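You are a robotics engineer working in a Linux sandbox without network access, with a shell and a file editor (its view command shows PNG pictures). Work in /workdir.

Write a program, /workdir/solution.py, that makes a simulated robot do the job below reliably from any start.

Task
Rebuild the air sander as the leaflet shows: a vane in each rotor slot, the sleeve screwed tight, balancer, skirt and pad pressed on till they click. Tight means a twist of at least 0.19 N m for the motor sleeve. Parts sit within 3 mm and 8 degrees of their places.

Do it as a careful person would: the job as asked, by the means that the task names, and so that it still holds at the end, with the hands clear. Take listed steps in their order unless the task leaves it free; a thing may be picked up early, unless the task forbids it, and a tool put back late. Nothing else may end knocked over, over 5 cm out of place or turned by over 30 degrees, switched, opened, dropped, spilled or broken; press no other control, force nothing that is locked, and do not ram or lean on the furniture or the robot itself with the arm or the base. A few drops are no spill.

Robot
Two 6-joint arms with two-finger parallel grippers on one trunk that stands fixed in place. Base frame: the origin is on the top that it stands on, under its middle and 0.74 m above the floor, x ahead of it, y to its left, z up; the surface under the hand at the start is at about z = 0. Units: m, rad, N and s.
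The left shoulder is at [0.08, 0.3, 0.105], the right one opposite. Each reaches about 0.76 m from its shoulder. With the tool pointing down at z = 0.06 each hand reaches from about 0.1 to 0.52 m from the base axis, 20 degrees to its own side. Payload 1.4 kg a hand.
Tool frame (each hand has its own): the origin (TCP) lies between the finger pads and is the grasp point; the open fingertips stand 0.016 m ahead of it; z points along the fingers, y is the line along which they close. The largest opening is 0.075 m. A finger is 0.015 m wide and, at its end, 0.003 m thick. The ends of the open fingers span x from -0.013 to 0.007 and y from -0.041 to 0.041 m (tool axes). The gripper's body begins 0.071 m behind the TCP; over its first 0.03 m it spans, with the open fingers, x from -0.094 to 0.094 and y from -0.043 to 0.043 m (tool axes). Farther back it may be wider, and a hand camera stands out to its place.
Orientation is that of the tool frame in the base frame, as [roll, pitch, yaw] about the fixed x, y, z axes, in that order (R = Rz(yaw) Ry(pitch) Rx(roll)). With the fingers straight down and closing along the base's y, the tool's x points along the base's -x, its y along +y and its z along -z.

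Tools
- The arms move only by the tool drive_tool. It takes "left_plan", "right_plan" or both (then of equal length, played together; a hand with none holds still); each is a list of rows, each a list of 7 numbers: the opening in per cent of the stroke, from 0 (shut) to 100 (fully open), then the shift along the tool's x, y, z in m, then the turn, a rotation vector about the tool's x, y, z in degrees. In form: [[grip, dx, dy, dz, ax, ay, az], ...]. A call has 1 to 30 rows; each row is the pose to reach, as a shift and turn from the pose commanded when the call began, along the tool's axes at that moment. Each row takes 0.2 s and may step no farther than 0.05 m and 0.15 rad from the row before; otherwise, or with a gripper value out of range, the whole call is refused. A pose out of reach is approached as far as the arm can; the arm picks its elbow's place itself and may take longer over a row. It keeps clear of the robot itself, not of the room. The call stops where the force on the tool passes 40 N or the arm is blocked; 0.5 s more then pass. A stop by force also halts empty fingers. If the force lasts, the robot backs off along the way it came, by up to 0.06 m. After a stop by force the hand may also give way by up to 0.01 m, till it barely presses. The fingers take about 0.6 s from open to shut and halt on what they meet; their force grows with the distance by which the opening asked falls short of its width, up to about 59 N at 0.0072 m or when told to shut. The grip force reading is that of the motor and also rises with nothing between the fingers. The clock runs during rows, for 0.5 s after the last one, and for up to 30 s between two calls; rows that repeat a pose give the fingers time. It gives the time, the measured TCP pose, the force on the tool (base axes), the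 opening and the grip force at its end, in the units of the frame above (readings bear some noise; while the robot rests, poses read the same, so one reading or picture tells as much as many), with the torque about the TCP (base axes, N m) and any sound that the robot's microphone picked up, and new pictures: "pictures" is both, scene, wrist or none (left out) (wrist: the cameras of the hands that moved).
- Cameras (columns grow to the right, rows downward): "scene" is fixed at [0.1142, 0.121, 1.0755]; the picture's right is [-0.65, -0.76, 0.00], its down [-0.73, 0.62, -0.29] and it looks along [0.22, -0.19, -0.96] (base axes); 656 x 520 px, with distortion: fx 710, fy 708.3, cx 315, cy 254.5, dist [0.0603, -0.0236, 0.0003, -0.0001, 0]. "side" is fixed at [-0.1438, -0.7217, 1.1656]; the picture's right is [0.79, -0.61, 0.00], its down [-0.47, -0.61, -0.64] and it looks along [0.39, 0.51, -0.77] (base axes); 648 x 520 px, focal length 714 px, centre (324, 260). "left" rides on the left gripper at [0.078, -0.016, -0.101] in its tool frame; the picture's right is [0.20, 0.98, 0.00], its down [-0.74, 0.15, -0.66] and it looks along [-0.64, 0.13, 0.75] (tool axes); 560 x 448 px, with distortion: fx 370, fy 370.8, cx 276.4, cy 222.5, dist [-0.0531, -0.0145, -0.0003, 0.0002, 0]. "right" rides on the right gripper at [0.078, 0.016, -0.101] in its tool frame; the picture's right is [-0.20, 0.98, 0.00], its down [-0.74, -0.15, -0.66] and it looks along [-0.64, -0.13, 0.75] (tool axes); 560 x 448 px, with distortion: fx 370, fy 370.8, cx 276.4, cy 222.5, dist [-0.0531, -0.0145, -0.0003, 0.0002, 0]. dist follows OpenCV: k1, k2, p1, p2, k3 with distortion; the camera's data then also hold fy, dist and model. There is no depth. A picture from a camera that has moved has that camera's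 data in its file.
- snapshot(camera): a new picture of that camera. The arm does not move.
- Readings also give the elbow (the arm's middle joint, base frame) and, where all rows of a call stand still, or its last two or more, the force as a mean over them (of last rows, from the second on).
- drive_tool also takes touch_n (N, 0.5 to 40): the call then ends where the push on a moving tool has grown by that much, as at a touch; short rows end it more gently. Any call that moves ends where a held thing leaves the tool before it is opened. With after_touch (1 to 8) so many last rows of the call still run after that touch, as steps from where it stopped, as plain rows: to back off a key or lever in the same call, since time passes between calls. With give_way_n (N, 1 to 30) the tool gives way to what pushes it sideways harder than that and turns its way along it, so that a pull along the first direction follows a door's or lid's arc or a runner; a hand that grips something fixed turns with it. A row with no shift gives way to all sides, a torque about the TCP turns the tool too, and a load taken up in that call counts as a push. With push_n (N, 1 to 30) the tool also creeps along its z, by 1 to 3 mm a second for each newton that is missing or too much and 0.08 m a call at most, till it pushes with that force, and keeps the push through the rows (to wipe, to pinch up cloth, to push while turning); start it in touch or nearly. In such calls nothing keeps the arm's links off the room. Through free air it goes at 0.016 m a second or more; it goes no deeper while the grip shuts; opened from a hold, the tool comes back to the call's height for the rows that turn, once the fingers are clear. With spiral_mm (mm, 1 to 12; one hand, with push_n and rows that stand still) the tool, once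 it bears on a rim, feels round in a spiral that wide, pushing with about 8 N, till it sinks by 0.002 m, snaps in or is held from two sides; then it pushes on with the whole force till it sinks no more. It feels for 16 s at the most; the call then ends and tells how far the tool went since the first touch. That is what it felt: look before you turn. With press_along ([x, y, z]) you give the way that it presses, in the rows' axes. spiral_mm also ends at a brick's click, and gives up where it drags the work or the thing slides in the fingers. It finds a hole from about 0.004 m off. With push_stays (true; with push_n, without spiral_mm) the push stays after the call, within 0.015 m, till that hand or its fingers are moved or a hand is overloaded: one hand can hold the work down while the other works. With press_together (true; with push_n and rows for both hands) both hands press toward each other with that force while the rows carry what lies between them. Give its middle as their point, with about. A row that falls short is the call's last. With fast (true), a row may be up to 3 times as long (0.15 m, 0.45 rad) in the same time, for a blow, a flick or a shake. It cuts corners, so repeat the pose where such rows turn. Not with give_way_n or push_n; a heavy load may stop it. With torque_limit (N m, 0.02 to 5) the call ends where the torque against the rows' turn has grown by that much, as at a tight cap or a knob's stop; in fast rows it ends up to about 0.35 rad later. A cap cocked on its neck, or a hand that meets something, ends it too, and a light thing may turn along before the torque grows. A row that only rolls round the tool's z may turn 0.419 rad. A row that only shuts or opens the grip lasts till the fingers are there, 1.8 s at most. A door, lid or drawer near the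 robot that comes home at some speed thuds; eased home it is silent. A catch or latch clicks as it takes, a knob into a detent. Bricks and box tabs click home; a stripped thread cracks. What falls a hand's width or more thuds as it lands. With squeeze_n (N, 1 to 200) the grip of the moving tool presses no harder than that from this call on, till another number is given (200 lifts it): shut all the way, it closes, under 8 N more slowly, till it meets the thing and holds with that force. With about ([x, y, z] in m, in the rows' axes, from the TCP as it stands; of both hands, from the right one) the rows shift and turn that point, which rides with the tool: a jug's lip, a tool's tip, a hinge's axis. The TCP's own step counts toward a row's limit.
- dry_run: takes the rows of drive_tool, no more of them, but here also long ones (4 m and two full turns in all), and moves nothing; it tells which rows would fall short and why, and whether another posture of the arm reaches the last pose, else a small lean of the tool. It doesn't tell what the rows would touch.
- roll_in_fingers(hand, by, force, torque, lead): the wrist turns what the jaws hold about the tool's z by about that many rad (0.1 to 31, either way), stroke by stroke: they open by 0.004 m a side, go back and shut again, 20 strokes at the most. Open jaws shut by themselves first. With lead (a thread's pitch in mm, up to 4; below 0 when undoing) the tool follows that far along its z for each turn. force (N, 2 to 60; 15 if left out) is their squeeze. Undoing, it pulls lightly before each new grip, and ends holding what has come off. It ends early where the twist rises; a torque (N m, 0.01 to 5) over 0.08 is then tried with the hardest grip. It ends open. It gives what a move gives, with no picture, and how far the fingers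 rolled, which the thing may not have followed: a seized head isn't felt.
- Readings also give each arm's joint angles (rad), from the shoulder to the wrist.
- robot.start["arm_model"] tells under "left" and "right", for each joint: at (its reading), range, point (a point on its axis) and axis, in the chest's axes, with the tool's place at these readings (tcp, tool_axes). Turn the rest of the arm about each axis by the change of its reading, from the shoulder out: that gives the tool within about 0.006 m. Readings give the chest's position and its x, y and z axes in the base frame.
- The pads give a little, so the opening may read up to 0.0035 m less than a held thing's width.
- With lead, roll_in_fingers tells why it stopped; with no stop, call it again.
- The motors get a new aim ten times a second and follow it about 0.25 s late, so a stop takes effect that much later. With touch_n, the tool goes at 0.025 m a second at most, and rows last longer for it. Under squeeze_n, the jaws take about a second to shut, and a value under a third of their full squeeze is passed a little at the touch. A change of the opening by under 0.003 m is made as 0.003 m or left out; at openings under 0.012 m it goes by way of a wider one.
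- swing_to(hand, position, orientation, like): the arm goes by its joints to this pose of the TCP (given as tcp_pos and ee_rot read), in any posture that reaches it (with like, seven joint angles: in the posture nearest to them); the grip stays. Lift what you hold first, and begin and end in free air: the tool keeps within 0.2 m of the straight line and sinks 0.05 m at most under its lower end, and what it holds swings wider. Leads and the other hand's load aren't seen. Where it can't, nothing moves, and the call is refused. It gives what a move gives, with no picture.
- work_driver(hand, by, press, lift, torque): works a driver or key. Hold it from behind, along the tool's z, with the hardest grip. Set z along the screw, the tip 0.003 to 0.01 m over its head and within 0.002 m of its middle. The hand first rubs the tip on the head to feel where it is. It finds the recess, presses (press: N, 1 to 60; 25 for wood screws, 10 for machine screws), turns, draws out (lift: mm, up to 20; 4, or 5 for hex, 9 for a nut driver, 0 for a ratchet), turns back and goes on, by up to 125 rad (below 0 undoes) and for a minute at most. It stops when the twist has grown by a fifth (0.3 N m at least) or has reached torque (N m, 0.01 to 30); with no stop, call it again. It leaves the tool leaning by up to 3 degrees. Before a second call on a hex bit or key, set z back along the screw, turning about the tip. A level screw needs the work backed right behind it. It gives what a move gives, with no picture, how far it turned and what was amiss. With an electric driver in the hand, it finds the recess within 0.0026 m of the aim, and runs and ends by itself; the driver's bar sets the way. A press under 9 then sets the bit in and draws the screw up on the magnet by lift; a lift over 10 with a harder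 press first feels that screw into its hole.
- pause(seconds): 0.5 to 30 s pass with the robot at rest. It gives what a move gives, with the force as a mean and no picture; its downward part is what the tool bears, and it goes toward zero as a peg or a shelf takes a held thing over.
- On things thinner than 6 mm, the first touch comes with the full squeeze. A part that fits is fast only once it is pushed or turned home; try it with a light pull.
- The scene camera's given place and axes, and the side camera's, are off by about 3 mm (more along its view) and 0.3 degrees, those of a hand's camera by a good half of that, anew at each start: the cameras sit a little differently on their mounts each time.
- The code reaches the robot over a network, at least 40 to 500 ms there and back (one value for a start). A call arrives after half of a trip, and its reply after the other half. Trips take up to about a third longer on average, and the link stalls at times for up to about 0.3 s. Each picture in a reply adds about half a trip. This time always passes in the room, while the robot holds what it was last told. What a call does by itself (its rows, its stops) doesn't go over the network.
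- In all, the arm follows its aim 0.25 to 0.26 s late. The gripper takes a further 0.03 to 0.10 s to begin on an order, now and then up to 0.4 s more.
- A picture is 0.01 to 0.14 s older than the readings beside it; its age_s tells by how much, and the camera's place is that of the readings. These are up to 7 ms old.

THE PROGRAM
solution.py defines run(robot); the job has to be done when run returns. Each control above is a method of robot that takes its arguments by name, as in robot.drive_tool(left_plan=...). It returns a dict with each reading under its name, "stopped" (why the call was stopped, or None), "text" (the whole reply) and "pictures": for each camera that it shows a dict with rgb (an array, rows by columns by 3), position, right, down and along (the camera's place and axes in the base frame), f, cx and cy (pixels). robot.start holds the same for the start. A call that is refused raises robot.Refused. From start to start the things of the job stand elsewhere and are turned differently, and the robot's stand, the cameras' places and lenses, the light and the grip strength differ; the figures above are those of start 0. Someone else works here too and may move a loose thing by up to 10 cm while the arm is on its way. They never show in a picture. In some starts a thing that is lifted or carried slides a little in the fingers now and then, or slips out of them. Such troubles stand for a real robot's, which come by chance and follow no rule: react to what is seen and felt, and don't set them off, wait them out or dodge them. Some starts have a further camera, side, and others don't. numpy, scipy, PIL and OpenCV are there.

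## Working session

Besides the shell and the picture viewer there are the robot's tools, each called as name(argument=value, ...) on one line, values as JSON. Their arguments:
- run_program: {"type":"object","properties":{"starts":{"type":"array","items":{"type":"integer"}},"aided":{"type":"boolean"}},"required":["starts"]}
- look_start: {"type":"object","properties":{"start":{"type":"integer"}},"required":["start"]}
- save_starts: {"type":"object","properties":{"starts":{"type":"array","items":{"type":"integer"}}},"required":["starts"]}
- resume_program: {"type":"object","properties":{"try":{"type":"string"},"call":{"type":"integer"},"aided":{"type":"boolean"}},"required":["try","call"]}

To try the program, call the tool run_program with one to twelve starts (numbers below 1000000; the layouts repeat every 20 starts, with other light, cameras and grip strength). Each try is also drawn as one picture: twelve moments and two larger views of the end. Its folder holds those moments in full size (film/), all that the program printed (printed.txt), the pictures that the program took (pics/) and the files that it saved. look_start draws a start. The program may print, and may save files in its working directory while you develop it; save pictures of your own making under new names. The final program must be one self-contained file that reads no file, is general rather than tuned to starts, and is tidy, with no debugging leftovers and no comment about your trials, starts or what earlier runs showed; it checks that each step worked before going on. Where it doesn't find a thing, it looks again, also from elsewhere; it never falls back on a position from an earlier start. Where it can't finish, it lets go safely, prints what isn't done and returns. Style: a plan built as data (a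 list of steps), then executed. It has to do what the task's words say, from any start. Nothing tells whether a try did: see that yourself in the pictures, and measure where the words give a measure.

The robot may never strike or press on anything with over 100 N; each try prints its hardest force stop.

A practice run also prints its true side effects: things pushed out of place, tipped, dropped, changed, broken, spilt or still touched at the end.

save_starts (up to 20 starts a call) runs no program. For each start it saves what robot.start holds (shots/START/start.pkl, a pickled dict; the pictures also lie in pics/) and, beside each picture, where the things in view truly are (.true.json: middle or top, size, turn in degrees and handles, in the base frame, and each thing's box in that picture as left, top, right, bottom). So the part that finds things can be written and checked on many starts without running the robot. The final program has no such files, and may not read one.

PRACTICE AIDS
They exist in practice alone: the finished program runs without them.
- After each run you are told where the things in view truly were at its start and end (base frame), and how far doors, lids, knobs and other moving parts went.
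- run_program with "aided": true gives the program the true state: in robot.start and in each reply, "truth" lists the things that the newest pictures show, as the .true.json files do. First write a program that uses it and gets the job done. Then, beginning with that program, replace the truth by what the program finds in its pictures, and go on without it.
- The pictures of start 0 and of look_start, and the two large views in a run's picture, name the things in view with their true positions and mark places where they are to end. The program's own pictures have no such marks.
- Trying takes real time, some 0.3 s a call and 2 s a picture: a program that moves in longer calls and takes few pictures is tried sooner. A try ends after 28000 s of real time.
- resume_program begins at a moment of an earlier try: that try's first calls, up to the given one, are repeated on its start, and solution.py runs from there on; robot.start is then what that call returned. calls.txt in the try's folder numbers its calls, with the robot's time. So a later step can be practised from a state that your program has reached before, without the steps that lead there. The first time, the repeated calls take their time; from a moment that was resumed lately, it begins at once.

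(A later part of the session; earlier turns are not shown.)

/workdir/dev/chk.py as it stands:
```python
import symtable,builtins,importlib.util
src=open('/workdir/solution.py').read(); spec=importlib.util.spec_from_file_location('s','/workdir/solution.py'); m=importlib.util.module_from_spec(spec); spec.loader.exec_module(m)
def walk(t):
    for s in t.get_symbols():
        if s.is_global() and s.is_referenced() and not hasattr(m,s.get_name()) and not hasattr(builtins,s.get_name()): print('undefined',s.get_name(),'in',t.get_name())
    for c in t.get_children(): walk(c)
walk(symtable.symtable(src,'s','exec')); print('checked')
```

run_program(starts=[160,161,162,163,164,165,166,167,168,169,135,127], aided=true)

```text
start 160: the program ran to its end; ended at 973 s after 758 calls; force stops 1, the hardest at 40 N; side effects: none; picture: runs/034_start160/film.png
truly, at the start (base frame, m): rear end plate middle [0.256, -0.159, 0.021], turned -102.0 degrees; rotor middle [0.5, -0.097, 0.04], turned 109.0 degrees; motor cylinder middle [0.331, 0.326, 0.023], turned -84.0 degrees; vane middle [0.465, 0.28, 0.022], turned -90.0 degrees; vane middle [0.465, 0.242, 0.022], turned -90.0 degrees; vane middle [0.465, 0.204, 0.022], turned -90.0 degrees; vane middle [0.465, 0.166, 0.022], turned -90.0 degrees; vane middle [0.465, 0.128, 0.022], turned -90.0 degrees; front end plate middle [0.235, -0.007, 0.018], turned -140.0 degrees; motor sleeve middle [0.481, 0.01, 0.039], turned -32.0 degrees; balancer middle [0.368, -0.244, 0.022], turned 132.0 degrees; dust skirt middle [0.376, -0.388, 0.019], turned 117.0 degrees; sanding pad middle [0.484, -0.369, 0.023], turned 1.0 degrees; clamped sander body middle [0.36, -0.027, 0.046], turned -90.0 degrees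; sander work board middle [0.365, -0.02, 0.012], turned -90.0 degrees; leaflet middle [0.646, 0.005, 0.133], turned -91.0 degrees
truly, at the end (base frame, m): rear end plate middle [0.36, -0.015, 0.083], turned -72.0 degrees; motor cylinder middle [0.361, -0.014, 0.1], turned -130.0 degrees; front end plate middle [0.361, -0.015, 0.117], turned -157.0 degrees; motor sleeve middle [0.36, -0.015, 0.098], turned -47.0 degrees; balancer middle [0.361, -0.012, 0.137], turned -93.0 degrees; dust skirt middle [0.36, -0.015, 0.128], turned -169.0 degrees; sanding pad middle [0.36, -0.016, 0.15], turned 58.0 degrees; clamped sander body middle [0.36, -0.027, 0.046], turned -90.0 degrees; sander work board middle [0.365, -0.02, 0.012], turned -90.0 degrees
failure None at 13
real 2526

start 161: the program ran to its end; ended at 1248 s after 676 calls; force stops 0; side effects: none; picture: runs/034_start161/film.png
truly, at the start (base frame, m): rear end plate middle [0.225, 0.096, 0.021], turned -57.0 degrees; rotor middle [0.335, 0.165, 0.04], turned -39.0 degrees; motor cylinder middle [0.381, 0.374, 0.023], turned -139.0 degrees; vane middle [0.465, 0.33, 0.022], turned -90.0 degrees; vane middle [0.465, 0.292, 0.022], turned -90.0 degrees; vane middle [0.465, 0.254, 0.022], turned -90.0 degrees; vane middle [0.465, 0.216, 0.022], turned -90.0 degrees; vane middle [0.465, 0.178, 0.022], turned -90.0 degrees; front end plate middle [0.238, 0.019, 0.018], turned 4.0 degrees; motor sleeve middle [0.488, -0.05, 0.039], turned -179.0 degrees; balancer middle [0.314, -0.279, 0.022], turned 177.0 degrees; dust skirt middle [0.379, -0.307, 0.021], turned 94.0 degrees; sanding pad middle [0.454, -0.298, 0.023], turned -19.0 degrees; sander work board middle [0.365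, 0.03, 0.012], turned -90.0 degrees; clamped sander body middle [0.36, 0.023, 0.046], turned -90.0 degrees; leaflet middle [0.643, 0.022, 0.133], turned -88.0 degrees
truly, at the end (base frame, m): rear end plate middle [0.36, 0.036, 0.083], turned -57.0 degrees; rotor middle [0.36, 0.035, 0.109], turned 75.0 degrees; motor cylinder middle [0.36, 0.036, 0.1], turned 157.0 degrees; front end plate middle [0.36, 0.036, 0.117], turned 19.0 degrees; motor sleeve middle [0.36, 0.035, 0.098], turned -165.0 degrees; balancer middle [0.36, 0.039, 0.137], turned -91.0 degrees; dust skirt middle [0.36, 0.035, 0.128], turned 139.0 degrees; sanding pad middle [0.36, 0.034, 0.15], turned 29.0 degrees; clamped sander body middle [0.36, 0.023, 0.046], turned -90.0 degrees; sander work board middle [0.365, 0.03, 0.012], turned -90.0 degrees
failure None at 13
real 2741

start 162: the program ran to its end; ended at 968 s after 654 calls; force stops 0; side effects: none; picture: runs/034_start162/film.png
truly, at the start (base frame, m): rear end plate middle [0.178, -0.032, 0.021], turned 84.0 degrees; rotor middle [0.438, 0.031, 0.04], turned 28.0 degrees; motor cylinder middle [0.36, 0.319, 0.023], turned 41.0 degrees; vane middle [0.415, 0.38, 0.022], turned -90.0 degrees; vane middle [0.415, 0.342, 0.022], turned -90.0 degrees; vane middle [0.415, 0.304, 0.022], turned -90.0 degrees; vane middle [0.415, 0.266, 0.022], turned -90.0 degrees; vane middle [0.415, 0.228, 0.022], turned -90.0 degrees; front end plate middle [0.211, 0.143, 0.018], turned -178.0 degrees; motor sleeve middle [0.374, -0.054, 0.039], turned -179.0 degrees; balancer middle [0.27, -0.25, 0.022], turned 141.0 degrees; dust skirt middle [0.339, -0.322, 0.009], turned -48.0 degrees; sanding pad middle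 [0.46, -0.177, 0.023], turned 7.0 degrees; sander work board middle [0.315, 0.08, 0.012], turned -90.0 degrees; clamped sander body middle [0.31, 0.073, 0.046], turned -90.0 degrees; leaflet middle [0.597, 0.127, 0.133], turned -89.0 degrees
truly, at the end (base frame, m): rear end plate middle [0.311, 0.085, 0.083], turned 100.0 degrees; rotor middle [0.311, 0.085, 0.109], turned 146.0 degrees; motor cylinder middle [0.311, 0.084, 0.1], turned 10.0 degrees; vane middle [0.314, 0.096, 0.101], turned 79.0 degrees; vane middle [0.322, 0.085, 0.101], turned 6.0 degrees; vane middle [0.315, 0.074, 0.101], turned 114.0 degrees; front end plate middle [0.311, 0.085, 0.117], turned 151.0 degrees; motor sleeve middle [0.31, 0.085, 0.098], turned 166.0 degrees; balancer middle [0.311, 0.088, 0.137], turned -90.0 degrees; dust skirt middle [0.31, 0.085, 0.128], turned -3.0 degrees; sanding pad middle [0.311, 0.083, 0.15], turned 52.0 degrees; clamped sander body middle [0.31, 0.073, 0.046], turned -90.0 degrees; sander work board middle [0.315, 0.08, 0.012], turned -90.0 degrees; leaflet middle [0.597, 0.127, 0.133], turned -89.0 degrees
failure None at 13
real 2482

start 163: the program ran to its end; ended at 1002 s after 685 calls; force stops 0; side effects: none; picture: runs/034_start163/film.png
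truly, at the start (base frame, m): rear end plate middle [0.239, 0.19, 0.021], turned 38.0 degrees; rotor middle [0.415, 0.003, 0.04], turned -168.0 degrees; motor cylinder middle [0.359, 0.262, 0.023], turned 65.0 degrees; vane middle [0.415, 0.28, 0.022], turned -90.0 degrees; vane middle [0.415, 0.242, 0.022], turned -90.0 degrees; vane middle [0.415, 0.204, 0.022], turned -90.0 degrees; vane middle [0.415, 0.166, 0.022], turned -90.0 degrees; vane middle [0.415, 0.128, 0.022], turned -90.0 degrees; front end plate middle [0.179, -0.073, 0.018], turned 127.0 degrees; motor sleeve middle [0.422, -0.179, 0.039], turned 146.0 degrees; balancer middle [0.344, -0.436, 0.01], turned -112.0 degrees; dust skirt middle [0.473, -0.285, 0.021], turned 136.0 degrees; sanding pad middle [0.375, -0.28, 0.023], turned 36.0 degrees; clamped sander body middle [0.31, -0.027, 0.046], turned -90.0 degrees; sander work board middle [0.315, -0.02, 0.012], turned -90.0 degrees; leaflet middle [0.587, -0.02, 0.133], turned -90.0 degrees
truly, at the end (base frame, m): rear end plate middle [0.31, -0.015, 0.083], turned -23.0 degrees; motor cylinder middle [0.311, -0.015, 0.1], turned 18.0 degrees; front end plate middle [0.31, -0.015, 0.117], turned 110.0 degrees; motor sleeve middle [0.31, -0.015, 0.098], turned 169.0 degrees; balancer middle [0.31, -0.012, 0.137], turned -89.0 degrees; dust skirt middle [0.31, -0.015, 0.128], turned 180.0 degrees; sanding pad middle [0.31, -0.017, 0.15], turned 79.0 degrees; clamped sander body middle [0.31, -0.027, 0.046], turned -90.0 degrees; sander work board middle [0.315, -0.02, 0.012], turned -90.0 degrees; leaflet middle [0.587, -0.02, 0.133], turned -90.0 degrees
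failure None at 13
real 2545

start 164: the program ran to its end; ended at 1003 s after 690 calls; force stops 0; side effects: none; picture: runs/034_start164/film.png
truly, at the start (base frame, m): rear end plate middle [0.215, 0.155, 0.021], turned -175.0 degrees; rotor middle [0.43, 0.228, 0.04], turned 158.0 degrees; motor cylinder middle [0.506, 0.333, 0.023], turned -73.0 degrees; vane middle [0.465, 0.33, 0.022], turned -90.0 degrees; vane middle [0.465, 0.292, 0.022], turned -90.0 degrees; vane middle [0.465, 0.254, 0.022], turned -90.0 degrees; vane middle [0.465, 0.216, 0.022], turned -90.0 degrees; vane middle [0.465, 0.178, 0.022], turned -90.0 degrees; front end plate middle [0.255, -0.223, 0.018], turned 36.0 degrees; motor sleeve middle [0.44, -0.137, 0.039], turned 46.0 degrees; balancer middle [0.443, -0.286, 0.022], turned -144.0 degrees; dust skirt middle [0.435, -0.22, 0.021], turned -90.0 degrees; sanding pad middle [0.337, -0.346, 0.017], turned -176.0 degrees; sander work board middle [0.365, 0.03, 0.012], turned -90.0 degrees; clamped sander body middle [0.36, 0.023, 0.046], turned -90.0 degrees; leaflet middle [0.642, 0.062, 0.133], turned -91.0 degrees
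truly, at the end (base frame, m): rear end plate middle [0.36, 0.035, 0.083], turned -145.0 degrees; rotor middle [0.36, 0.035, 0.109], turned -5.0 degrees; motor cylinder middle [0.36, 0.035, 0.1], turned -117.0 degrees; front end plate middle [0.36, 0.036, 0.117], turned 36.0 degrees; motor sleeve middle [0.36, 0.035, 0.098], turned 63.0 degrees; balancer middle [0.36, 0.038, 0.137], turned -92.0 degrees; dust skirt middle [0.36, 0.035, 0.128], turned -58.0 degrees; sanding pad middle [0.36, 0.034, 0.15], turned -100.0 degrees; clamped sander body middle [0.36, 0.023, 0.046], turned -90.0 degrees; sander work board middle [0.365, 0.03, 0.012], turned -90.0 degrees; leaflet middle [0.642, 0.062, 0.133], turned -91.0 degrees
failure None at 13
real 2560

start 165: the program ran to its end; ended at 928 s after 689 calls; force stops 0; side effects: none; picture: runs/034_start165/film.png
truly, at the start (base frame, m): rear end plate middle [0.227, -0.026, 0.021], turned 151.0 degrees; rotor middle [0.466, 0.123, 0.04], turned 83.0 degrees; motor cylinder middle [0.336, 0.37, 0.023], turned 68.0 degrees; vane middle [0.465, 0.33, 0.022], turned -90.0 degrees; vane middle [0.465, 0.292, 0.022], turned -90.0 degrees; vane middle [0.465, 0.254, 0.022], turned -90.0 degrees; vane middle [0.465, 0.216, 0.022], turned -90.0 degrees; vane middle [0.465, 0.178, 0.022], turned -90.0 degrees; front end plate middle [0.224, -0.195, 0.018], turned 167.0 degrees; motor sleeve middle [0.455, -0.125, 0.039], turned -105.0 degrees; balancer middle [0.321, -0.198, 0.022], turned -179.0 degrees; dust skirt middle [0.48, -0.245, 0.021], turned -16.0 degrees; sanding pad middle [0.365, -0.286, 0.023], turned -122.0 degrees; sander work board middle [0.365, 0.03, 0.012], turned -90.0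 degrees; clamped sander body middle [0.36, 0.023, 0.046], turned -90.0 degrees; leaflet middle [0.644, 0.017, 0.133], turned -90.0 degrees
truly, at the end (base frame, m): rear end plate middle [0.36, 0.036, 0.083], turned 166.0 degrees; rotor middle [0.36, 0.036, 0.109], turned -150.0 degrees; motor cylinder middle [0.361, 0.035, 0.1], turned 22.0 degrees; front end plate middle [0.36, 0.036, 0.117], turned -148.0 degrees; motor sleeve middle [0.36, 0.035, 0.098], turned -90.0 degrees; balancer middle [0.36, 0.039, 0.137], turned -89.0 degrees; dust skirt middle [0.36, 0.035, 0.128], turned 13.0 degrees; sanding pad middle [0.36, 0.034, 0.15], turned -76.0 degrees; clamped sander body middle [0.36, 0.023, 0.046], turned -90.0 degrees; sander work board middle [0.365, 0.03, 0.012], turned -90.0 degrees
failure None at 13
real 2409

start 166: the program ran to its end; ended at 1101 s after 740 calls; force stops 0; side effects: none; picture: runs/034_start166/film.png
truly, at the start (base frame, m): rear end plate middle [0.243, 0.098, 0.021], turned 29.0 degrees; rotor middle [0.467, 0.183, 0.04], turned 161.0 degrees; motor cylinder middle [0.412, 0.428, 0.023], turned -180.0 degrees; vane middle [0.465, 0.342, 0.022], turned -90.0 degrees; vane middle [0.465, 0.304, 0.022], turned -90.0 degrees; vane middle [0.465, 0.266, 0.022], turned -90.0 degrees; vane middle [0.465, 0.228, 0.022], turned -90.0 degrees; front end plate middle [0.242, -0.147, 0.018], turned 28.0 degrees; motor sleeve middle [0.477, -0.047, 0.039], turned 13.0 degrees; balancer middle [0.389, -0.176, 0.022], turned 77.0 degrees; dust skirt middle [0.418, -0.321, 0.009], turned 178.0 degrees; sanding pad middle [0.334, -0.295, 0.017], turned 54.0 degrees; clamped sander body middle [0.36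, 0.073, 0.046], turned -90.0 degrees; sander work board middle [0.365, 0.08, 0.012], turned -90.0 degrees; leaflet middle [0.637, 0.08, 0.133], turned -90.0 degrees
truly, at the end (base frame, m): rear end plate middle [0.36, 0.085, 0.083], turned 29.0 degrees; rotor middle [0.36, 0.085, 0.109], turned -73.0 degrees; motor cylinder middle [0.36, 0.085, 0.1], turned 134.0 degrees; motor sleeve middle [0.36, 0.085, 0.098], turned 31.0 degrees; balancer middle [0.36, 0.088, 0.137], turned -91.0 degrees; dust skirt middle [0.36, 0.085, 0.128], turned -89.0 degrees; sanding pad middle [0.36, 0.084, 0.15], turned 131.0 degrees; clamped sander body middle [0.36, 0.073, 0.046], turned -90.0 degrees; sander work board middle [0.365, 0.08, 0.012], turned -90.0 degrees; leaflet middle [0.637, 0.08, 0.133], turned -90.0 degrees
failure None at 13
real 2584

start 167: the program ran to its end; ended at 1124 s after 817 calls; force stops 0; side effects: none; picture: runs/034_start167/film.png
truly, at the start (base frame, m): rear end plate middle [0.217, 0.181, 0.021], turned 147.0 degrees; rotor middle [0.478, 0.184, 0.04], turned 116.0 degrees; motor cylinder middle [0.387, 0.415, 0.023], turned -81.0 degrees; vane middle [0.465, 0.38, 0.022], turned -90.0 degrees; vane middle [0.465, 0.342, 0.022], turned -90.0 degrees; vane middle [0.465, 0.304, 0.022], turned -90.0 degrees; vane middle [0.465, 0.266, 0.022], turned -90.0 degrees; vane middle [0.465, 0.228, 0.022], turned -90.0 degrees; front end plate middle [0.306, -0.251, 0.018], turned -127.0 degrees; motor sleeve middle [0.453, -0.079, 0.039], turned -26.0 degrees; balancer middle [0.384, -0.211, 0.022], turned 144.0 degrees; dust skirt middle [0.523, -0.21, 0.021], turned 18.0 degrees; sanding pad middle [0.351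, -0.328, 0.011], turned -5.0 degrees; clamped sander body middle [0.36, 0.073, 0.046], turned -90.0 degrees; sander work board middle [0.365, 0.08, 0.012], turned -90.0 degrees; leaflet middle [0.643, 0.083, 0.133], turned -89.0 degrees
truly, at the end (base frame, m): rear end plate middle [0.36, 0.085, 0.083], turned 117.0 degrees; motor cylinder middle [0.36, 0.085, 0.1], turned -142.0 degrees; vane middle [0.349, 0.088, 0.101], turned 162.0 degrees; vane middle [0.36, 0.096, 0.101], turned 96.0 degrees; vane middle [0.353, 0.075, 0.101], turned 59.0 degrees; front end plate middle [0.36, 0.085, 0.117], turned -64.0 degrees; motor sleeve middle [0.36, 0.085, 0.098], turned -10.0 degrees; balancer middle [0.36, 0.088, 0.137], turned -92.0 degrees; dust skirt middle [0.36, 0.085, 0.128], turned 49.0 degrees; sanding pad middle [0.36, 0.083, 0.15], turned 40.0 degrees; clamped sander body middle [0.36, 0.073, 0.046], turned -90.0 degrees; sander work board middle [0.365, 0.08, 0.012], turned -90.0 degrees; leaflet middle [0.643, 0.083, 0.133], turned -89.0 degrees
failure None at 13
real 2782

start 168: the program ran to its end; ended at 938 s after 685 calls; force stops 0; side effects: none; picture: runs/034_start168/film.png
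truly, at the start (base frame, m): rear end plate middle [0.249, 0.077, 0.021], turned -21.0 degrees; rotor middle [0.501, 0.195, 0.04], turned 109.0 degrees; motor cylinder middle [0.368, 0.388, 0.023], turned -120.0 degrees; vane middle [0.465, 0.33, 0.022], turned -90.0 degrees; vane middle [0.465, 0.292, 0.022], turned -90.0 degrees; vane middle [0.465, 0.254, 0.022], turned -90.0 degrees; vane middle [0.465, 0.216, 0.022], turned -90.0 degrees; vane middle [0.465, 0.178, 0.022], turned -90.0 degrees; front end plate middle [0.265, -0.111, 0.018], turned 15.0 degrees; motor sleeve middle [0.391, -0.14, 0.039], turned 29.0 degrees; balancer middle [0.325, -0.307, 0.022], turned -97.0 degrees; dust skirt middle [0.427, -0.388, 0.009], turned 53.0 degrees; sanding pad middle [0.458, -0.3, 0.023], turned -56.0 degrees; sander work board middle [0.365, 0.03, 0.012], turned -90.0 degrees; clamped sander body middle [0.36, 0.023, 0.046], turned -90.0 degrees; leaflet middle [0.637, 0.03, 0.133], turned -90.0 degrees
truly, at the end (base frame, m): rear end plate middle [0.36, 0.035, 0.083], turned -21.0 degrees; rotor middle [0.36, 0.035, 0.109], turned -152.0 degrees; motor cylinder middle [0.361, 0.035, 0.1], turned 175.0 degrees; vane middle [0.365, 0.046, 0.101], turned -111.0 degrees; vane middle [0.35, 0.03, 0.101], turned 33.0 degrees; front end plate middle [0.361, 0.036, 0.117], turned 14.0 degrees; motor sleeve middle [0.36, 0.035, 0.098], turned 46.0 degrees; balancer middle [0.361, 0.038, 0.137], turned -91.0 degrees; dust skirt middle [0.36, 0.035, 0.128], turned 115.0 degrees; sanding pad middle [0.36, 0.034, 0.15], turned -12.0 degrees; clamped sander body middle [0.36, 0.023, 0.046], turned -90.0 degrees; sander work board middle [0.365, 0.03, 0.012], turned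 -90.0 degrees; leaflet middle [0.637, 0.03, 0.133], turned -90.0 degrees
failure None at 13
real 2662

start 169: the program ran to its end; ended at 1519 s after 833 calls; force stops 0; side effects: none; picture: runs/034_start169/film.png
truly, at the start (base frame, m): rear end plate middle [0.244, -0.046, 0.021], turned -69.0 degrees; rotor middle [0.329, 0.266, 0.026], turned 88.0 degrees; motor cylinder middle [0.387, 0.384, 0.023], turned 62.0 degrees; vane middle [0.465, 0.38, 0.022], turned -90.0 degrees; vane middle [0.465, 0.342, 0.022], turned -90.0 degrees; vane middle [0.465, 0.304, 0.022], turned -90.0 degrees; vane middle [0.465, 0.266, 0.022], turned -90.0 degrees; front end plate middle [0.292, -0.174, 0.018], turned -66.0 degrees; motor sleeve middle [0.486, -0.093, 0.039], turned -155.0 degrees; balancer middle [0.314, -0.292, 0.016], turned 24.0 degrees; dust skirt middle [0.388, -0.287, 0.019], turned 103.0 degrees; sanding pad middle [0.482, -0.274, 0.023], turned 83.0 degrees; clamped sander body middle [0.36, 0.073, 0.046], turned -90.0 degrees; sander work board middle [0.365, 0.08, 0.012], turned -90.0 degrees; leaflet middle [0.638, 0.022, 0.133], turned -90.0 degrees
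truly, at the end (base frame, m): rear end plate middle [0.36, 0.085, 0.083], turned -52.0 degrees; rotor middle [0.36, 0.085, 0.109], turned 14.0 degrees; motor cylinder middle [0.36, 0.085, 0.1], turned 19.0 degrees; front end plate middle [0.36, 0.085, 0.117], turned -40.0 degrees; motor sleeve middle [0.36, 0.085, 0.098], turned -139.0 degrees; balancer middle [0.36, 0.088, 0.137], turned -90.0 degrees; dust skirt middle [0.36, 0.085, 0.128], turned -167.0 degrees; sanding pad middle [0.36, 0.083, 0.15], turned 132.0 degrees; clamped sander body middle [0.36, 0.073, 0.046], turned -90.0 degrees; sander work board middle [0.365, 0.08, 0.012], turned -90.0 degrees; leaflet middle [0.638, 0.022, 0.133], turned -90.0 degrees
failure None at 13
real 3306

start 135: the program ran to its end; ended at 1206 s after 765 calls; force stops 0; side effects: none; picture: runs/034_start135/film.png
truly, at the start (base frame, m): rear end plate middle [0.208, -0.087, 0.021], turned 90.0 degrees; rotor middle [0.328, 0.187, 0.04], turned 90.0 degrees; motor cylinder middle [0.419, 0.253, 0.023], turned -58.0 degrees; vane middle [0.465, 0.28, 0.022], turned -90.0 degrees; vane middle [0.465, 0.242, 0.022], turned -90.0 degrees; vane middle [0.465, 0.204, 0.022], turned -90.0 degrees; vane middle [0.465, 0.166, 0.022], turned -90.0 degrees; vane middle [0.465, 0.128, 0.022], turned -90.0 degrees; front end plate middle [0.229, -0.257, 0.018], turned 30.0 degrees; motor sleeve middle [0.473, -0.149, 0.039], turned 81.0 degrees; balancer middle [0.373, -0.349, 0.022], turned -123.0 degrees; dust skirt middle [0.518, -0.301, 0.021], turned 136.0 degrees; sanding pad middle [0.429, -0.42, 0.011], turned -40.0 degrees; clamped sander body middle [0.36, -0.027, 0.046], turned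 -90.0 degrees; sander work board middle [0.365, -0.02, 0.012], turned -90.0 degrees; leaflet middle [0.643, -0.016, 0.133], turned -89.0 degrees
truly, at the end (base frame, m): rear end plate middle [0.36, -0.015, 0.083], turned 90.0 degrees; rotor middle [0.36, -0.015, 0.109], turned -153.0 degrees; motor cylinder middle [0.36, -0.015, 0.1], turned -107.0 degrees; front end plate middle [0.36, -0.016, 0.117], turned 109.0 degrees; motor sleeve middle [0.36, -0.015, 0.098], turned 112.0 degrees; balancer middle [0.36, -0.012, 0.137], turned -88.0 degrees; dust skirt middle [0.36, -0.015, 0.128], turned -177.0 degrees; sanding pad middle [0.36, -0.017, 0.15], turned 20.0 degrees; clamped sander body middle [0.36, -0.027, 0.046], turned -90.0 degrees; sander work board middle [0.365, -0.02, 0.012], turned -90.0 degrees
failure None at 13
real 2943

start 127: the program ran to its end; ended at 1064 s after 711 calls; force stops 0; side effects: none; picture: runs/034_start127/film.png
truly, at the start (base frame, m): rear end plate middle [0.217, 0.181, 0.021], turned 147.0 degrees; rotor middle [0.478, 0.184, 0.04], turned 116.0 degrees; motor cylinder middle [0.387, 0.415, 0.023], turned -81.0 degrees; vane middle [0.465, 0.38, 0.022], turned -90.0 degrees; vane middle [0.465, 0.342, 0.022], turned -90.0 degrees; vane middle [0.465, 0.304, 0.022], turned -90.0 degrees; vane middle [0.465, 0.266, 0.022], turned -90.0 degrees; vane middle [0.465, 0.228, 0.022], turned -90.0 degrees; front end plate middle [0.306, -0.251, 0.018], turned -127.0 degrees; motor sleeve middle [0.453, -0.079, 0.039], turned -26.0 degrees; balancer middle [0.384, -0.211, 0.022], turned 144.0 degrees; dust skirt middle [0.523, -0.21, 0.021], turned 18.0 degrees; sanding pad middle [0.351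, -0.328, 0.011], turned -5.0 degrees; clamped sander body middle [0.36, 0.073, 0.046], turned -90.0 degrees; sander work board middle [0.365, 0.08, 0.012], turned -90.0 degrees; leaflet middle [0.643, 0.083, 0.133], turned -89.0 degrees
truly, at the end (base frame, m): rear end plate middle [0.36, 0.085, 0.083], turned 117.0 degrees; rotor middle [0.36, 0.086, 0.109], turned -128.0 degrees; motor cylinder middle [0.36, 0.085, 0.1], turned -142.0 degrees; front end plate middle [0.36, 0.086, 0.117], turned -66.0 degrees; motor sleeve middle [0.36, 0.085, 0.098], turned -9.0 degrees; balancer middle [0.36, 0.089, 0.137], turned -91.0 degrees; dust skirt middle [0.36, 0.085, 0.128], turned 47.0 degrees; sanding pad middle [0.36, 0.084, 0.15], turned 56.0 degrees; clamped sander body middle [0.36, 0.073, 0.046], turned -90.0 degrees; sander work board middle [0.365, 0.08, 0.012], turned -90.0 degrees; leaflet middle [0.643, 0.083, 0.133], turned -89.0 degrees
failure None at 13
real 2604
```

```bash
cd /workdir/dev; ./fin; python3 an.py 34 | cut -c1-700
```

```text
0
2064 solution.py
127 [709 calls 1054s]  {'pad': 1}
135 [763 calls 1197s] 493:slide front plate 2.7mm 15mr {'vane': 5}
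160 [756 calls 965s] 663:FAILED the right arm was stopped: stopped in row 1 (right hand): the f 
161 [676 calls 1247s]  {'cylinder': 1}
162 [652 calls 958s]  {'vane': 1}
163 [685 calls 1002s] 463:slide sleeve 3.0mm 1mr 
164 [690 calls 1003s]  
165 [689 calls 928s] 134:slide cylinder 3.0mm 26mr; 393:FAILED the front plate is not within reach 
166 [738 calls 1091s] 387:FAILED the front plate is not within reach; 576:stopover balancer {'vane': 1}
167 [817 calls 1124s] 612:moved balancer 164; 612:stopover balancer; 615:FAILED the balancer is not where it was; 621:moved balancer 34 {'rear plate': 1}
168 [685 calls 938s] 383:slide front plate 3.2mm 17mr {'cylinder': 1}
169 [833 calls 1519s] 25:drive_tool None ['right hand out of reach, approached as far as the arm can: row 6 (row ; 38:moved rear plate 65; 72:stopover rotor; 75:moved rotor 16; 75:stopover rotor; 122:slide rotor 2.6mm 9mr; 501:FAILED the right arm was stopped: it fell short; 645:stopover balancer; 648:stopover balancer {'vane': 1}
```

```bash
cd /workdir/dev && ./fin && python3 chk.py | head -20; wc -l /workdir/solution.py; grep -n "#D\|truth" /workdir/solution.py | head; ls /workdir; ls /workdir/runs 2>/dev/null | tail -5
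```

```text
0
2064 solution.py
undefined k in top
undefined x in top
undefined z in top
undefined y in top
undefined d in top
undefined side in top
undefined width in top
undefined floor in top
undefined ahead in top
undefined lean in top
checked
2064 /workdir/solution.py
__pycache__
dev
pics
runs
shots
solution.py
src
start0
v
034_start165
034_start166
034_start167
034_start168
034_start169
```

run_program(starts=[170,171,172,173,174,175,176,177,178,179], aided=false)

```text
start 170: the program ran to its end; ended at 1025 s after 618 calls; force stops 0; side effects: none; picture: runs/035_start170/film.png
truly, at the start (base frame, m): rear end plate middle [0.22, 0.145, 0.021], turned -95.0 degrees; rotor middle [0.339, 0.135, 0.04], turned 81.0 degrees; motor cylinder middle [0.333, 0.306, 0.023], turned -54.0 degrees; vane middle [0.465, 0.33, 0.022], turned -90.0 degrees; vane middle [0.465, 0.292, 0.022], turned -90.0 degrees; vane middle [0.465, 0.254, 0.022], turned -90.0 degrees; vane middle [0.465, 0.216, 0.022], turned -90.0 degrees; vane middle [0.465, 0.178, 0.022], turned -90.0 degrees; front end plate middle [0.239, -0.025, 0.018], turned 13.0 degrees; motor sleeve middle [0.494, -0.076, 0.039], turned 104.0 degrees; balancer middle [0.318, -0.344, 0.01], turned 132.0 degrees; dust skirt middle [0.401, -0.249, 0.021], turned -57.0 degrees; sanding pad middle [0.492, -0.294, 0.023], turned 25.0 degrees; sander work board middle [0.365, 0.03, 0.012], turned -90.0 degrees; clamped sander body middle [0.36, 0.023, 0.046], turned -90.0 degrees; leaflet middle [0.643, 0.039, 0.133], turned -91.0 degrees
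truly, at the end (base frame, m): rear end plate middle [0.36, 0.036, 0.083], turned -66.0 degrees; rotor middle [0.361, 0.036, 0.109], turned -151.0 degrees; motor cylinder middle [0.361, 0.036, 0.1], turned -101.0 degrees; front end plate middle [0.361, 0.036, 0.117], turned 29.0 degrees; motor sleeve middle [0.36, 0.035, 0.098], turned 119.0 degrees; balancer middle [0.361, 0.039, 0.137], turned -91.0 degrees; dust skirt middle [0.36, 0.035, 0.128], turned -9.0 degrees; sanding pad middle [0.36, 0.034, 0.15], turned 71.0 degrees; clamped sander body middle [0.36, 0.023, 0.046], turned -90.0 degrees; sander work board middle [0.365, 0.03, 0.012], turned -90.0 degrees; leaflet middle [0.643, 0.039, 0.133], turned -91.0 degrees
The sander is rebuilt.

start 171: the program ran to its end; ended at 1078 s after 766 calls; force stops 0; side effects: none; picture: runs/035_start171/film.png
truly, at the start (base frame, m): rear end plate middle [0.257, 0.243, 0.021], turned 48.0 degrees; rotor middle [0.461, -0.06, 0.04], turned 98.0 degrees; motor cylinder middle [0.533, 0.342, 0.02], turned 77.0 degrees; vane middle [0.465, 0.33, 0.022], turned -90.0 degrees; vane middle [0.465, 0.292, 0.022], turned -90.0 degrees; vane middle [0.465, 0.254, 0.022], turned -90.0 degrees; vane middle [0.465, 0.216, 0.022], turned -90.0 degrees; vane middle [0.465, 0.178, 0.022], turned -90.0 degrees; front end plate middle [0.283, -0.228, 0.018], turned -6.0 degrees; motor sleeve middle [0.475, -0.182, 0.039], turned 69.0 degrees; balancer middle [0.405, -0.241, 0.022], turned 50.0 degrees; dust skirt middle [0.375, -0.319, 0.021], turned 147.0 degrees; sanding pad middle [0.48, -0.308, 0.023], turned 56.0 degrees; sander work board middle [0.365, 0.03, 0.012], turned -90.0 degrees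; clamped sander body middle [0.36, 0.023, 0.046], turned -90.0 degrees; leaflet middle [0.643, 0.008, 0.133], turned -91.0 degrees
truly, at the end (base frame, m): rear end plate middle [0.36, 0.036, 0.083], turned 47.0 degrees; rotor middle [0.36, 0.036, 0.109], turned -15.0 degrees; vane middle [0.349, 0.032, 0.101], turned 17.0 degrees; front end plate middle [0.36, 0.036, 0.117], turned 11.0 degrees; motor sleeve middle [0.36, 0.036, 0.098], turned 101.0 degrees; balancer middle [0.36, 0.039, 0.137], turned -89.0 degrees; dust skirt middle [0.36, 0.036, 0.128], turned -168.0 degrees; sanding pad middle [0.36, 0.035, 0.15], turned 101.0 degrees; clamped sander body middle [0.36, 0.024, 0.046], turned -90.0 degrees; sander work board middle [0.365, 0.03, 0.012], turned -90.0 degrees
The sander is rebuilt.

start 172: the program ran to its end; ended at 1089 s after 731 calls; force stops 0; side effects: none; picture: runs/035_start172/film.png
truly, at the start (base frame, m): rear end plate middle [0.236, 0.098, 0.021], turned -55.0 degrees; rotor middle [0.356, 0.143, 0.04], turned -18.0 degrees; motor cylinder middle [0.369, 0.249, 0.023], turned 58.0 degrees; vane middle [0.465, 0.23, 0.022], turned -90.0 degrees; vane middle [0.465, 0.192, 0.022], turned -90.0 degrees; vane middle [0.465, 0.154, 0.022], turned -90.0 degrees; vane middle [0.465, 0.116, 0.022], turned -90.0 degrees; vane middle [0.465, 0.078, 0.022], turned -90.0 degrees; front end plate middle [0.261, -0.223, 0.018], turned -172.0 degrees; motor sleeve middle [0.433, -0.227, 0.039], turned -38.0 degrees; balancer middle [0.4, -0.472, 0.01], turned -145.0 degrees; dust skirt middle [0.492, -0.347, 0.021], turned 80.0 degrees; sanding pad middle [0.364, -0.339, 0.023], turned 58.0 degrees; clamped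 sander body middle [0.36, -0.077, 0.046], turned -90.0 degrees; sander work board middle [0.365, -0.07, 0.012], turned -90.0 degrees; leaflet middle [0.638, -0.054, 0.133], turned -90.0 degrees
truly, at the end (base frame, m): rear end plate middle [0.36, -0.065, 0.083], turned -71.0 degrees; rotor middle [0.36, -0.065, 0.109], turned -172.0 degrees; motor cylinder middle [0.361, -0.065, 0.1], turned 15.0 degrees; vane middle [0.355, -0.056, 0.101], turned -64.0 degrees; vane middle [0.349, -0.067, 0.101], turned 6.0 degrees; vane middle [0.358, -0.077, 0.101], turned 77.0 degrees; vane middle [0.369, -0.057, 0.101], turned -141.0 degrees; vane middle [0.371, -0.071, 0.101], turned 156.0 degrees; front end plate middle [0.36, -0.065, 0.117], turned -111.0 degrees; motor sleeve middle [0.36, -0.065, 0.098], turned -23.0 degrees; balancer middle [0.36, -0.062, 0.137], turned -89.0 degrees; dust skirt middle [0.36, -0.065, 0.128], turned 125.0 degrees; sanding pad middle [0.36, -0.067, 0.15], turned 119.0 degrees; clamped sander body middle [0.36, -0.077, 0.046], turned -90.0 degrees; sander work board middle [0.365, -0.07, 0.012], turned -90.0 degrees; leaflet middle [0.638, -0.054, 0.133], turned -90.0 degrees
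The sander is rebuilt.

start 173: the program ran to its end; ended at 1058 s after 679 calls; force stops 0; side effects: none; picture: runs/035_start173/film.png
truly, at the start (base frame, m): rear end plate middle [0.173, 0.083, 0.021], turned -117.0 degrees; rotor middle [0.392, 0.19, 0.04], turned -171.0 degrees; motor cylinder middle [0.314, 0.426, 0.023], turned 159.0 degrees; vane middle [0.415, 0.38, 0.022], turned -90.0 degrees; vane middle [0.415, 0.342, 0.022], turned -90.0 degrees; vane middle [0.415, 0.304, 0.022], turned -90.0 degrees; vane middle [0.415, 0.266, 0.022], turned -90.0 degrees; vane middle [0.415, 0.228, 0.022], turned -90.0 degrees; front end plate middle [0.201, -0.007, 0.018], turned -17.0 degrees; motor sleeve middle [0.36, -0.085, 0.039], turned -90.0 degrees; balancer middle [0.427, -0.227, 0.022], turned 102.0 degrees; dust skirt middle [0.329, -0.182, 0.021], turned -40.0 degrees; sanding pad middle [0.352, -0.306, 0.011], turned 74.0 degrees; sander work board middle [0.315, 0.08, 0.012], turned -90.0 degrees; clamped sander body middle [0.31, 0.073, 0.046], turned -90.0 degrees; leaflet middle [0.591, 0.079, 0.133], turned -89.0 degrees
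truly, at the end (base frame, m): rear end plate middle [0.31, 0.085, 0.083], turned -102.0 degrees; rotor middle [0.31, 0.085, 0.109], turned -70.0 degrees; motor cylinder middle [0.31, 0.085, 0.1], turned 90.0 degrees; front end plate middle [0.311, 0.085, 0.117], turned -1.0 degrees; motor sleeve middle [0.31, 0.085, 0.098], turned -90.0 degrees; balancer middle [0.31, 0.088, 0.137], turned -89.0 degrees; dust skirt middle [0.31, 0.085, 0.128], turned -11.0 degrees; sanding pad middle [0.31, 0.084, 0.15], turned -168.0 degrees; clamped sander body middle [0.31, 0.073, 0.046], turned -90.0 degrees; sander work board middle [0.315, 0.08, 0.012], turned -90.0 degrees; leaflet middle [0.591, 0.079, 0.133], turned -89.0 degrees
The sander is rebuilt.

start 174: the program ran to its end; ended at 1130 s after 634 calls; force stops 0; side effects: none; picture: runs/035_start174/film.png
truly, at the start (base frame, m): rear end plate middle [0.211, -0.013, 0.021], turned 90.0 degrees; rotor middle [0.46, 0.14, 0.04], turned 5.0 degrees; motor cylinder middle [0.307, 0.282, 0.023], turned -173.0 degrees; vane middle [0.415, 0.28, 0.022], turned -90.0 degrees; vane middle [0.415, 0.242, 0.022], turned -90.0 degrees; vane middle [0.415, 0.204, 0.022], turned -90.0 degrees; vane middle [0.415, 0.166, 0.022], turned -90.0 degrees; vane middle [0.415, 0.128, 0.022], turned -90.0 degrees; front end plate middle [0.232, -0.215, 0.018], turned 6.0 degrees; motor sleeve middle [0.427, -0.015, 0.039], turned 0.0 degrees; balancer middle [0.46, -0.334, 0.022], turned -135.0 degrees; dust skirt middle [0.324, -0.274, 0.021], turned -78.0 degrees; sanding pad middle [0.283, -0.362, 0.023], turned -170.0 degrees; clamped sander body middle [0.31, -0.027, 0.046], turned -90.0 degrees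; sander work board middle [0.315, -0.02, 0.012], turned -90.0 degrees; leaflet middle [0.587, -0.02, 0.133], turned -90.0 degrees
truly, at the end (base frame, m): rear end plate middle [0.31, -0.015, 0.083], turned 74.0 degrees; rotor middle [0.311, -0.015, 0.109], turned -152.0 degrees; motor cylinder middle [0.311, -0.015, 0.1], turned 114.0 degrees; vane middle [0.315, -0.005, 0.101], turned -116.0 degrees; vane middle [0.303, -0.007, 0.101], turned -47.0 degrees; vane middle [0.313, -0.026, 0.101], turned 96.0 degrees; vane middle [0.3, -0.02, 0.101], turned 24.0 degrees; vane middle [0.322, -0.017, 0.101], turned 168.0 degrees; motor sleeve middle [0.31, -0.015, 0.098], turned 1.0 degrees; balancer middle [0.311, -0.012, 0.137], turned -90.0 degrees; dust skirt middle [0.31, -0.015, 0.128], turned -32.0 degrees; sanding pad middle [0.311, -0.016, 0.15], turned -79.0 degrees; clamped sander body middle [0.31, -0.027, 0.046], turned -90.0 degrees; sander work board middle [0.315, -0.02, 0.012], turned -90.0 degrees; leaflet middle [0.587, -0.02, 0.133], turned -90.0 degrees
The sander is rebuilt.

start 175: the program ran to its end; ended at 973 s after 710 calls; force stops 0; side effects: none; picture: runs/035_start175/film.png
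truly, at the start (base frame, m): rear end plate middle [0.208, -0.087, 0.021], turned 90.0 degrees; rotor middle [0.328, 0.187, 0.04], turned 90.0 degrees; motor cylinder middle [0.419, 0.253, 0.023], turned -58.0 degrees; vane middle [0.465, 0.28, 0.022], turned -90.0 degrees; vane middle [0.465, 0.242, 0.022], turned -90.0 degrees; vane middle [0.465, 0.204, 0.022], turned -90.0 degrees; vane middle [0.465, 0.166, 0.022], turned -90.0 degrees; vane middle [0.465, 0.128, 0.022], turned -90.0 degrees; front end plate middle [0.229, -0.257, 0.018], turned 30.0 degrees; motor sleeve middle [0.473, -0.149, 0.039], turned 81.0 degrees; balancer middle [0.373, -0.349, 0.022], turned -123.0 degrees; dust skirt middle [0.518, -0.301, 0.021], turned 136.0 degrees; sanding pad middle [0.429, -0.42, 0.011], turned -40.0 degrees; clamped sander body middle [0.36, -0.027, 0.046], turned -90.0 degrees; sander work board middle [0.365, -0.02, 0.012], turned -90.0 degrees; leaflet middle [0.643, -0.016, 0.133], turned -89.0 degrees
truly, at the end (base frame, m): rear end plate middle [0.36, -0.015, 0.083], turned 75.0 degrees; rotor middle [0.36, -0.015, 0.109], turned -152.0 degrees; motor cylinder middle [0.359, -0.014, 0.1], turned -104.0 degrees; vane middle [0.365, -0.005, 0.101], turned -112.0 degrees; vane middle [0.371, -0.016, 0.101], turned 176.0 degrees; vane middle [0.349, -0.02, 0.101], turned 32.0 degrees; vane middle [0.362, -0.026, 0.101], turned 104.0 degrees; front end plate middle [0.359, -0.015, 0.117], turned 107.0 degrees; motor sleeve middle [0.36, -0.015, 0.098], turned 110.0 degrees; balancer middle [0.36, -0.012, 0.137], turned -90.0 degrees; dust skirt middle [0.36, -0.015, 0.128], turned 179.0 degrees; sanding pad middle [0.36, -0.016, 0.15], turned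 18.0 degrees; clamped sander body middle [0.36, -0.027, 0.046], turned -90.0 degrees; sander work board middle [0.365, -0.02, 0.012], turned -90.0 degrees
The sander is rebuilt.

start 176: the program ran to its end; ended at 1208 s after 774 calls; force stops 0; side effects: none; picture: runs/035_start176/film.png
truly, at the start (base frame, m): rear end plate middle [0.269, 0.269, 0.021], turned 95.0 degrees; rotor middle [0.327, 0.227, 0.026], turned 87.0 degrees; motor cylinder middle [0.333, 0.406, 0.023], turned 97.0 degrees; vane middle [0.465, 0.342, 0.022], turned -90.0 degrees; vane middle [0.465, 0.304, 0.022], turned -90.0 degrees; vane middle [0.465, 0.266, 0.022], turned -90.0 degrees; front end plate middle [0.254, 0.048, 0.018], turned -154.0 degrees; motor sleeve middle [0.41, -0.085, 0.039], turned -90.0 degrees; balancer middle [0.33, -0.209, 0.022], turned -107.0 degrees; dust skirt middle [0.46, -0.203, 0.021], turned -65.0 degrees; sanding pad middle [0.391, -0.323, 0.011], turned 105.0 degrees; clamped sander body middle [0.36, 0.073, 0.046], turned -90.0 degrees; sander work board middle [0.365, 0.08, 0.012], turned -90.0 degrees; leaflet middle [0.637, 0.08, 0.133], turned -90.0 degrees
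truly, at the end (base frame, m): rear end plate middle [0.36, 0.085, 0.083], turned 36.0 degrees; rotor middle [0.36, 0.085, 0.109], turned 72.0 degrees; motor cylinder middle [0.36, 0.085, 0.1], turned 49.0 degrees; front end plate middle [0.36, 0.085, 0.117], turned -137.0 degrees; motor sleeve middle [0.36, 0.085, 0.098], turned -60.0 degrees; balancer middle [0.36, 0.088, 0.137], turned -88.0 degrees; dust skirt middle [0.36, 0.085, 0.128], turned -18.0 degrees; sanding pad middle [0.36, 0.084, 0.15], turned 164.0 degrees; clamped sander body middle [0.36, 0.073, 0.046], turned -90.0 degrees; sander work board middle [0.365, 0.08, 0.012], turned -90.0 degrees; leaflet middle [0.637, 0.08, 0.133], turned -90.0 degrees
The sander is rebuilt.

start 177: the program ran to its end; ended at 1043 s after 693 calls; force stops 0; side effects: none; picture: runs/035_start177/film.png
truly, at the start (base frame, m): rear end plate middle [0.263, 0.237, 0.021], turned -16.0 degrees; rotor middle [0.434, 0.191, 0.04], turned -117.0 degrees; motor cylinder middle [0.416, 0.448, 0.02], turned 89.0 degrees; vane middle [0.465, 0.342, 0.022], turned -90.0 degrees; vane middle [0.465, 0.304, 0.022], turned -90.0 degrees; vane middle [0.465, 0.266, 0.022], turned -90.0 degrees; front end plate middle [0.206, 0.013, 0.018], turned 135.0 degrees; motor sleeve middle [0.326, -0.059, 0.039], turned 98.0 degrees; balancer middle [0.332, -0.299, 0.01], turned 81.0 degrees; dust skirt middle [0.475, -0.306, 0.015], turned 101.0 degrees; sanding pad middle [0.521, -0.222, 0.023], turned 105.0 degrees; clamped sander body middle [0.36, 0.073, 0.046], turned -90.0 degrees; sander work board middle [0.365, 0.08, 0.012], turned -90.0 degrees; leaflet middle [0.641, 0.066, 0.133], turned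 -89.0 degrees
truly, at the end (base frame, m): rear end plate middle [0.36, 0.085, 0.083], turned -1.0 degrees; rotor middle [0.36, 0.085, 0.109], turned 1.0 degrees; front end plate middle [0.36, 0.085, 0.117], turned 165.0 degrees; motor sleeve middle [0.36, 0.085, 0.098], turned 127.0 degrees; balancer middle [0.36, 0.088, 0.137], turned -90.0 degrees; dust skirt middle [0.36, 0.085, 0.128], turned 178.0 degrees; sanding pad middle [0.36, 0.083, 0.15], turned 154.0 degrees; clamped sander body middle [0.36, 0.073, 0.046], turned -90.0 degrees; sander work board middle [0.365, 0.08, 0.012], turned -90.0 degrees; leaflet middle [0.641, 0.066, 0.133], turned -89.0 degrees
The sander is rebuilt.

start 178: the program ran to its end; ended at 1057 s after 674 calls; force stops 0; side effects: none; picture: runs/035_start178/film.png
truly, at the start (base frame, m): rear end plate middle [0.229, 0.271, 0.021], turned 77.0 degrees; rotor middle [0.322, 0.256, 0.026], turned -180.0 degrees; motor cylinder middle [0.358, 0.398, 0.02], turned -11.0 degrees; vane middle [0.415, 0.33, 0.022], turned -90.0 degrees; vane middle [0.415, 0.292, 0.022], turned -90.0 degrees; vane middle [0.415, 0.254, 0.022], turned -90.0 degrees; vane middle [0.415, 0.216, 0.022], turned -90.0 degrees; vane middle [0.415, 0.178, 0.022], turned -90.0 degrees; front end plate middle [0.205, 0.064, 0.018], turned 175.0 degrees; motor sleeve middle [0.273, -0.119, 0.039], turned 21.0 degrees; balancer middle [0.391, -0.381, 0.01], turned 160.0 degrees; dust skirt middle [0.385, -0.22, 0.021], turned -90.0 degrees; sanding pad middle [0.32, -0.34, 0.019], turned 106.0 degrees; sander work board middle [0.315, 0.03, 0.012], turned -90.0 degrees; clamped sander body middle [0.31, 0.023, 0.046],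 turned -90.0 degrees; leaflet middle [0.589, 0.044, 0.133], turned -89.0 degrees
truly, at the end (base frame, m): rear end plate middle [0.31, 0.035, 0.083], turned 90.0 degrees; rotor middle [0.31, 0.035, 0.109], turned -149.0 degrees; motor cylinder middle [0.31, 0.035, 0.1], turned -116.0 degrees; front end plate middle [0.311, 0.035, 0.117], turned -173.0 degrees; motor sleeve middle [0.31, 0.035, 0.098], turned 36.0 degrees; balancer middle [0.31, 0.038, 0.137], turned -92.0 degrees; dust skirt middle [0.31, 0.035, 0.128], turned -45.0 degrees; sanding pad middle [0.31, 0.034, 0.15], turned -150.0 degrees; clamped sander body middle [0.31, 0.023, 0.046], turned -90.0 degrees; sander work board middle [0.315, 0.03, 0.012], turned -90.0 degrees; leaflet middle [0.589, 0.044, 0.133], turned -89.0 degrees
The sander is rebuilt.

start 179: the program ran to its end; ended at 1072 s after 643 calls; force stops 0; side effects: none; picture: runs/035_start179/film.png
truly, at the start (base frame, m): rear end plate middle [0.176, -0.075, 0.021], turned 157.0 degrees; rotor middle [0.378, 0.078, 0.026], turned 48.0 degrees; motor cylinder middle [0.318, 0.251, 0.023], turned -104.0 degrees; vane middle [0.415, 0.28, 0.022], turned -90.0 degrees; vane middle [0.415, 0.242, 0.022], turned -90.0 degrees; vane middle [0.415, 0.204, 0.022], turned -90.0 degrees; vane middle [0.415, 0.166, 0.022], turned -90.0 degrees; vane middle [0.415, 0.128, 0.022], turned -90.0 degrees; front end plate middle [0.204, -0.3, 0.018], turned -116.0 degrees; motor sleeve middle [0.415, -0.163, 0.039], turned -52.0 degrees; balancer middle [0.279, -0.309, 0.022], turned 2.0 degrees; dust skirt middle [0.317, -0.402, 0.016], turned 132.0 degrees; sanding pad middle [0.474, -0.282, 0.023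], turned 29.0 degrees; clamped sander body middle [0.31, -0.027, 0.046], turned -90.0 degrees; sander work board middle [0.315, -0.02, 0.012], turned -90.0 degrees; leaflet middle [0.595, -0.016, 0.133], turned -89.0 degrees
truly, at the end (base frame, m): rear end plate middle [0.31, -0.014, 0.083], turned 143.0 degrees; rotor middle [0.31, -0.014, 0.109], turned -86.0 degrees; motor cylinder middle [0.31, -0.014, 0.1], turned -151.0 degrees; front end plate middle [0.31, -0.014, 0.117], turned -117.0 degrees; motor sleeve middle [0.31, -0.015, 0.098], turned -22.0 degrees; balancer middle [0.31, -0.011, 0.137], turned -91.0 degrees; dust skirt middle [0.31, -0.015, 0.128], turned -156.0 degrees; sanding pad middle [0.31, -0.016, 0.15], turned 76.0 degrees; clamped sander body middle [0.31, -0.027, 0.046], turned -90.0 degrees; sander work board middle [0.315, -0.02, 0.012], turned -90.0 degrees; leaflet middle [0.595, -0.016, 0.133], turned -89.0 degrees
The sander is rebuilt.
```

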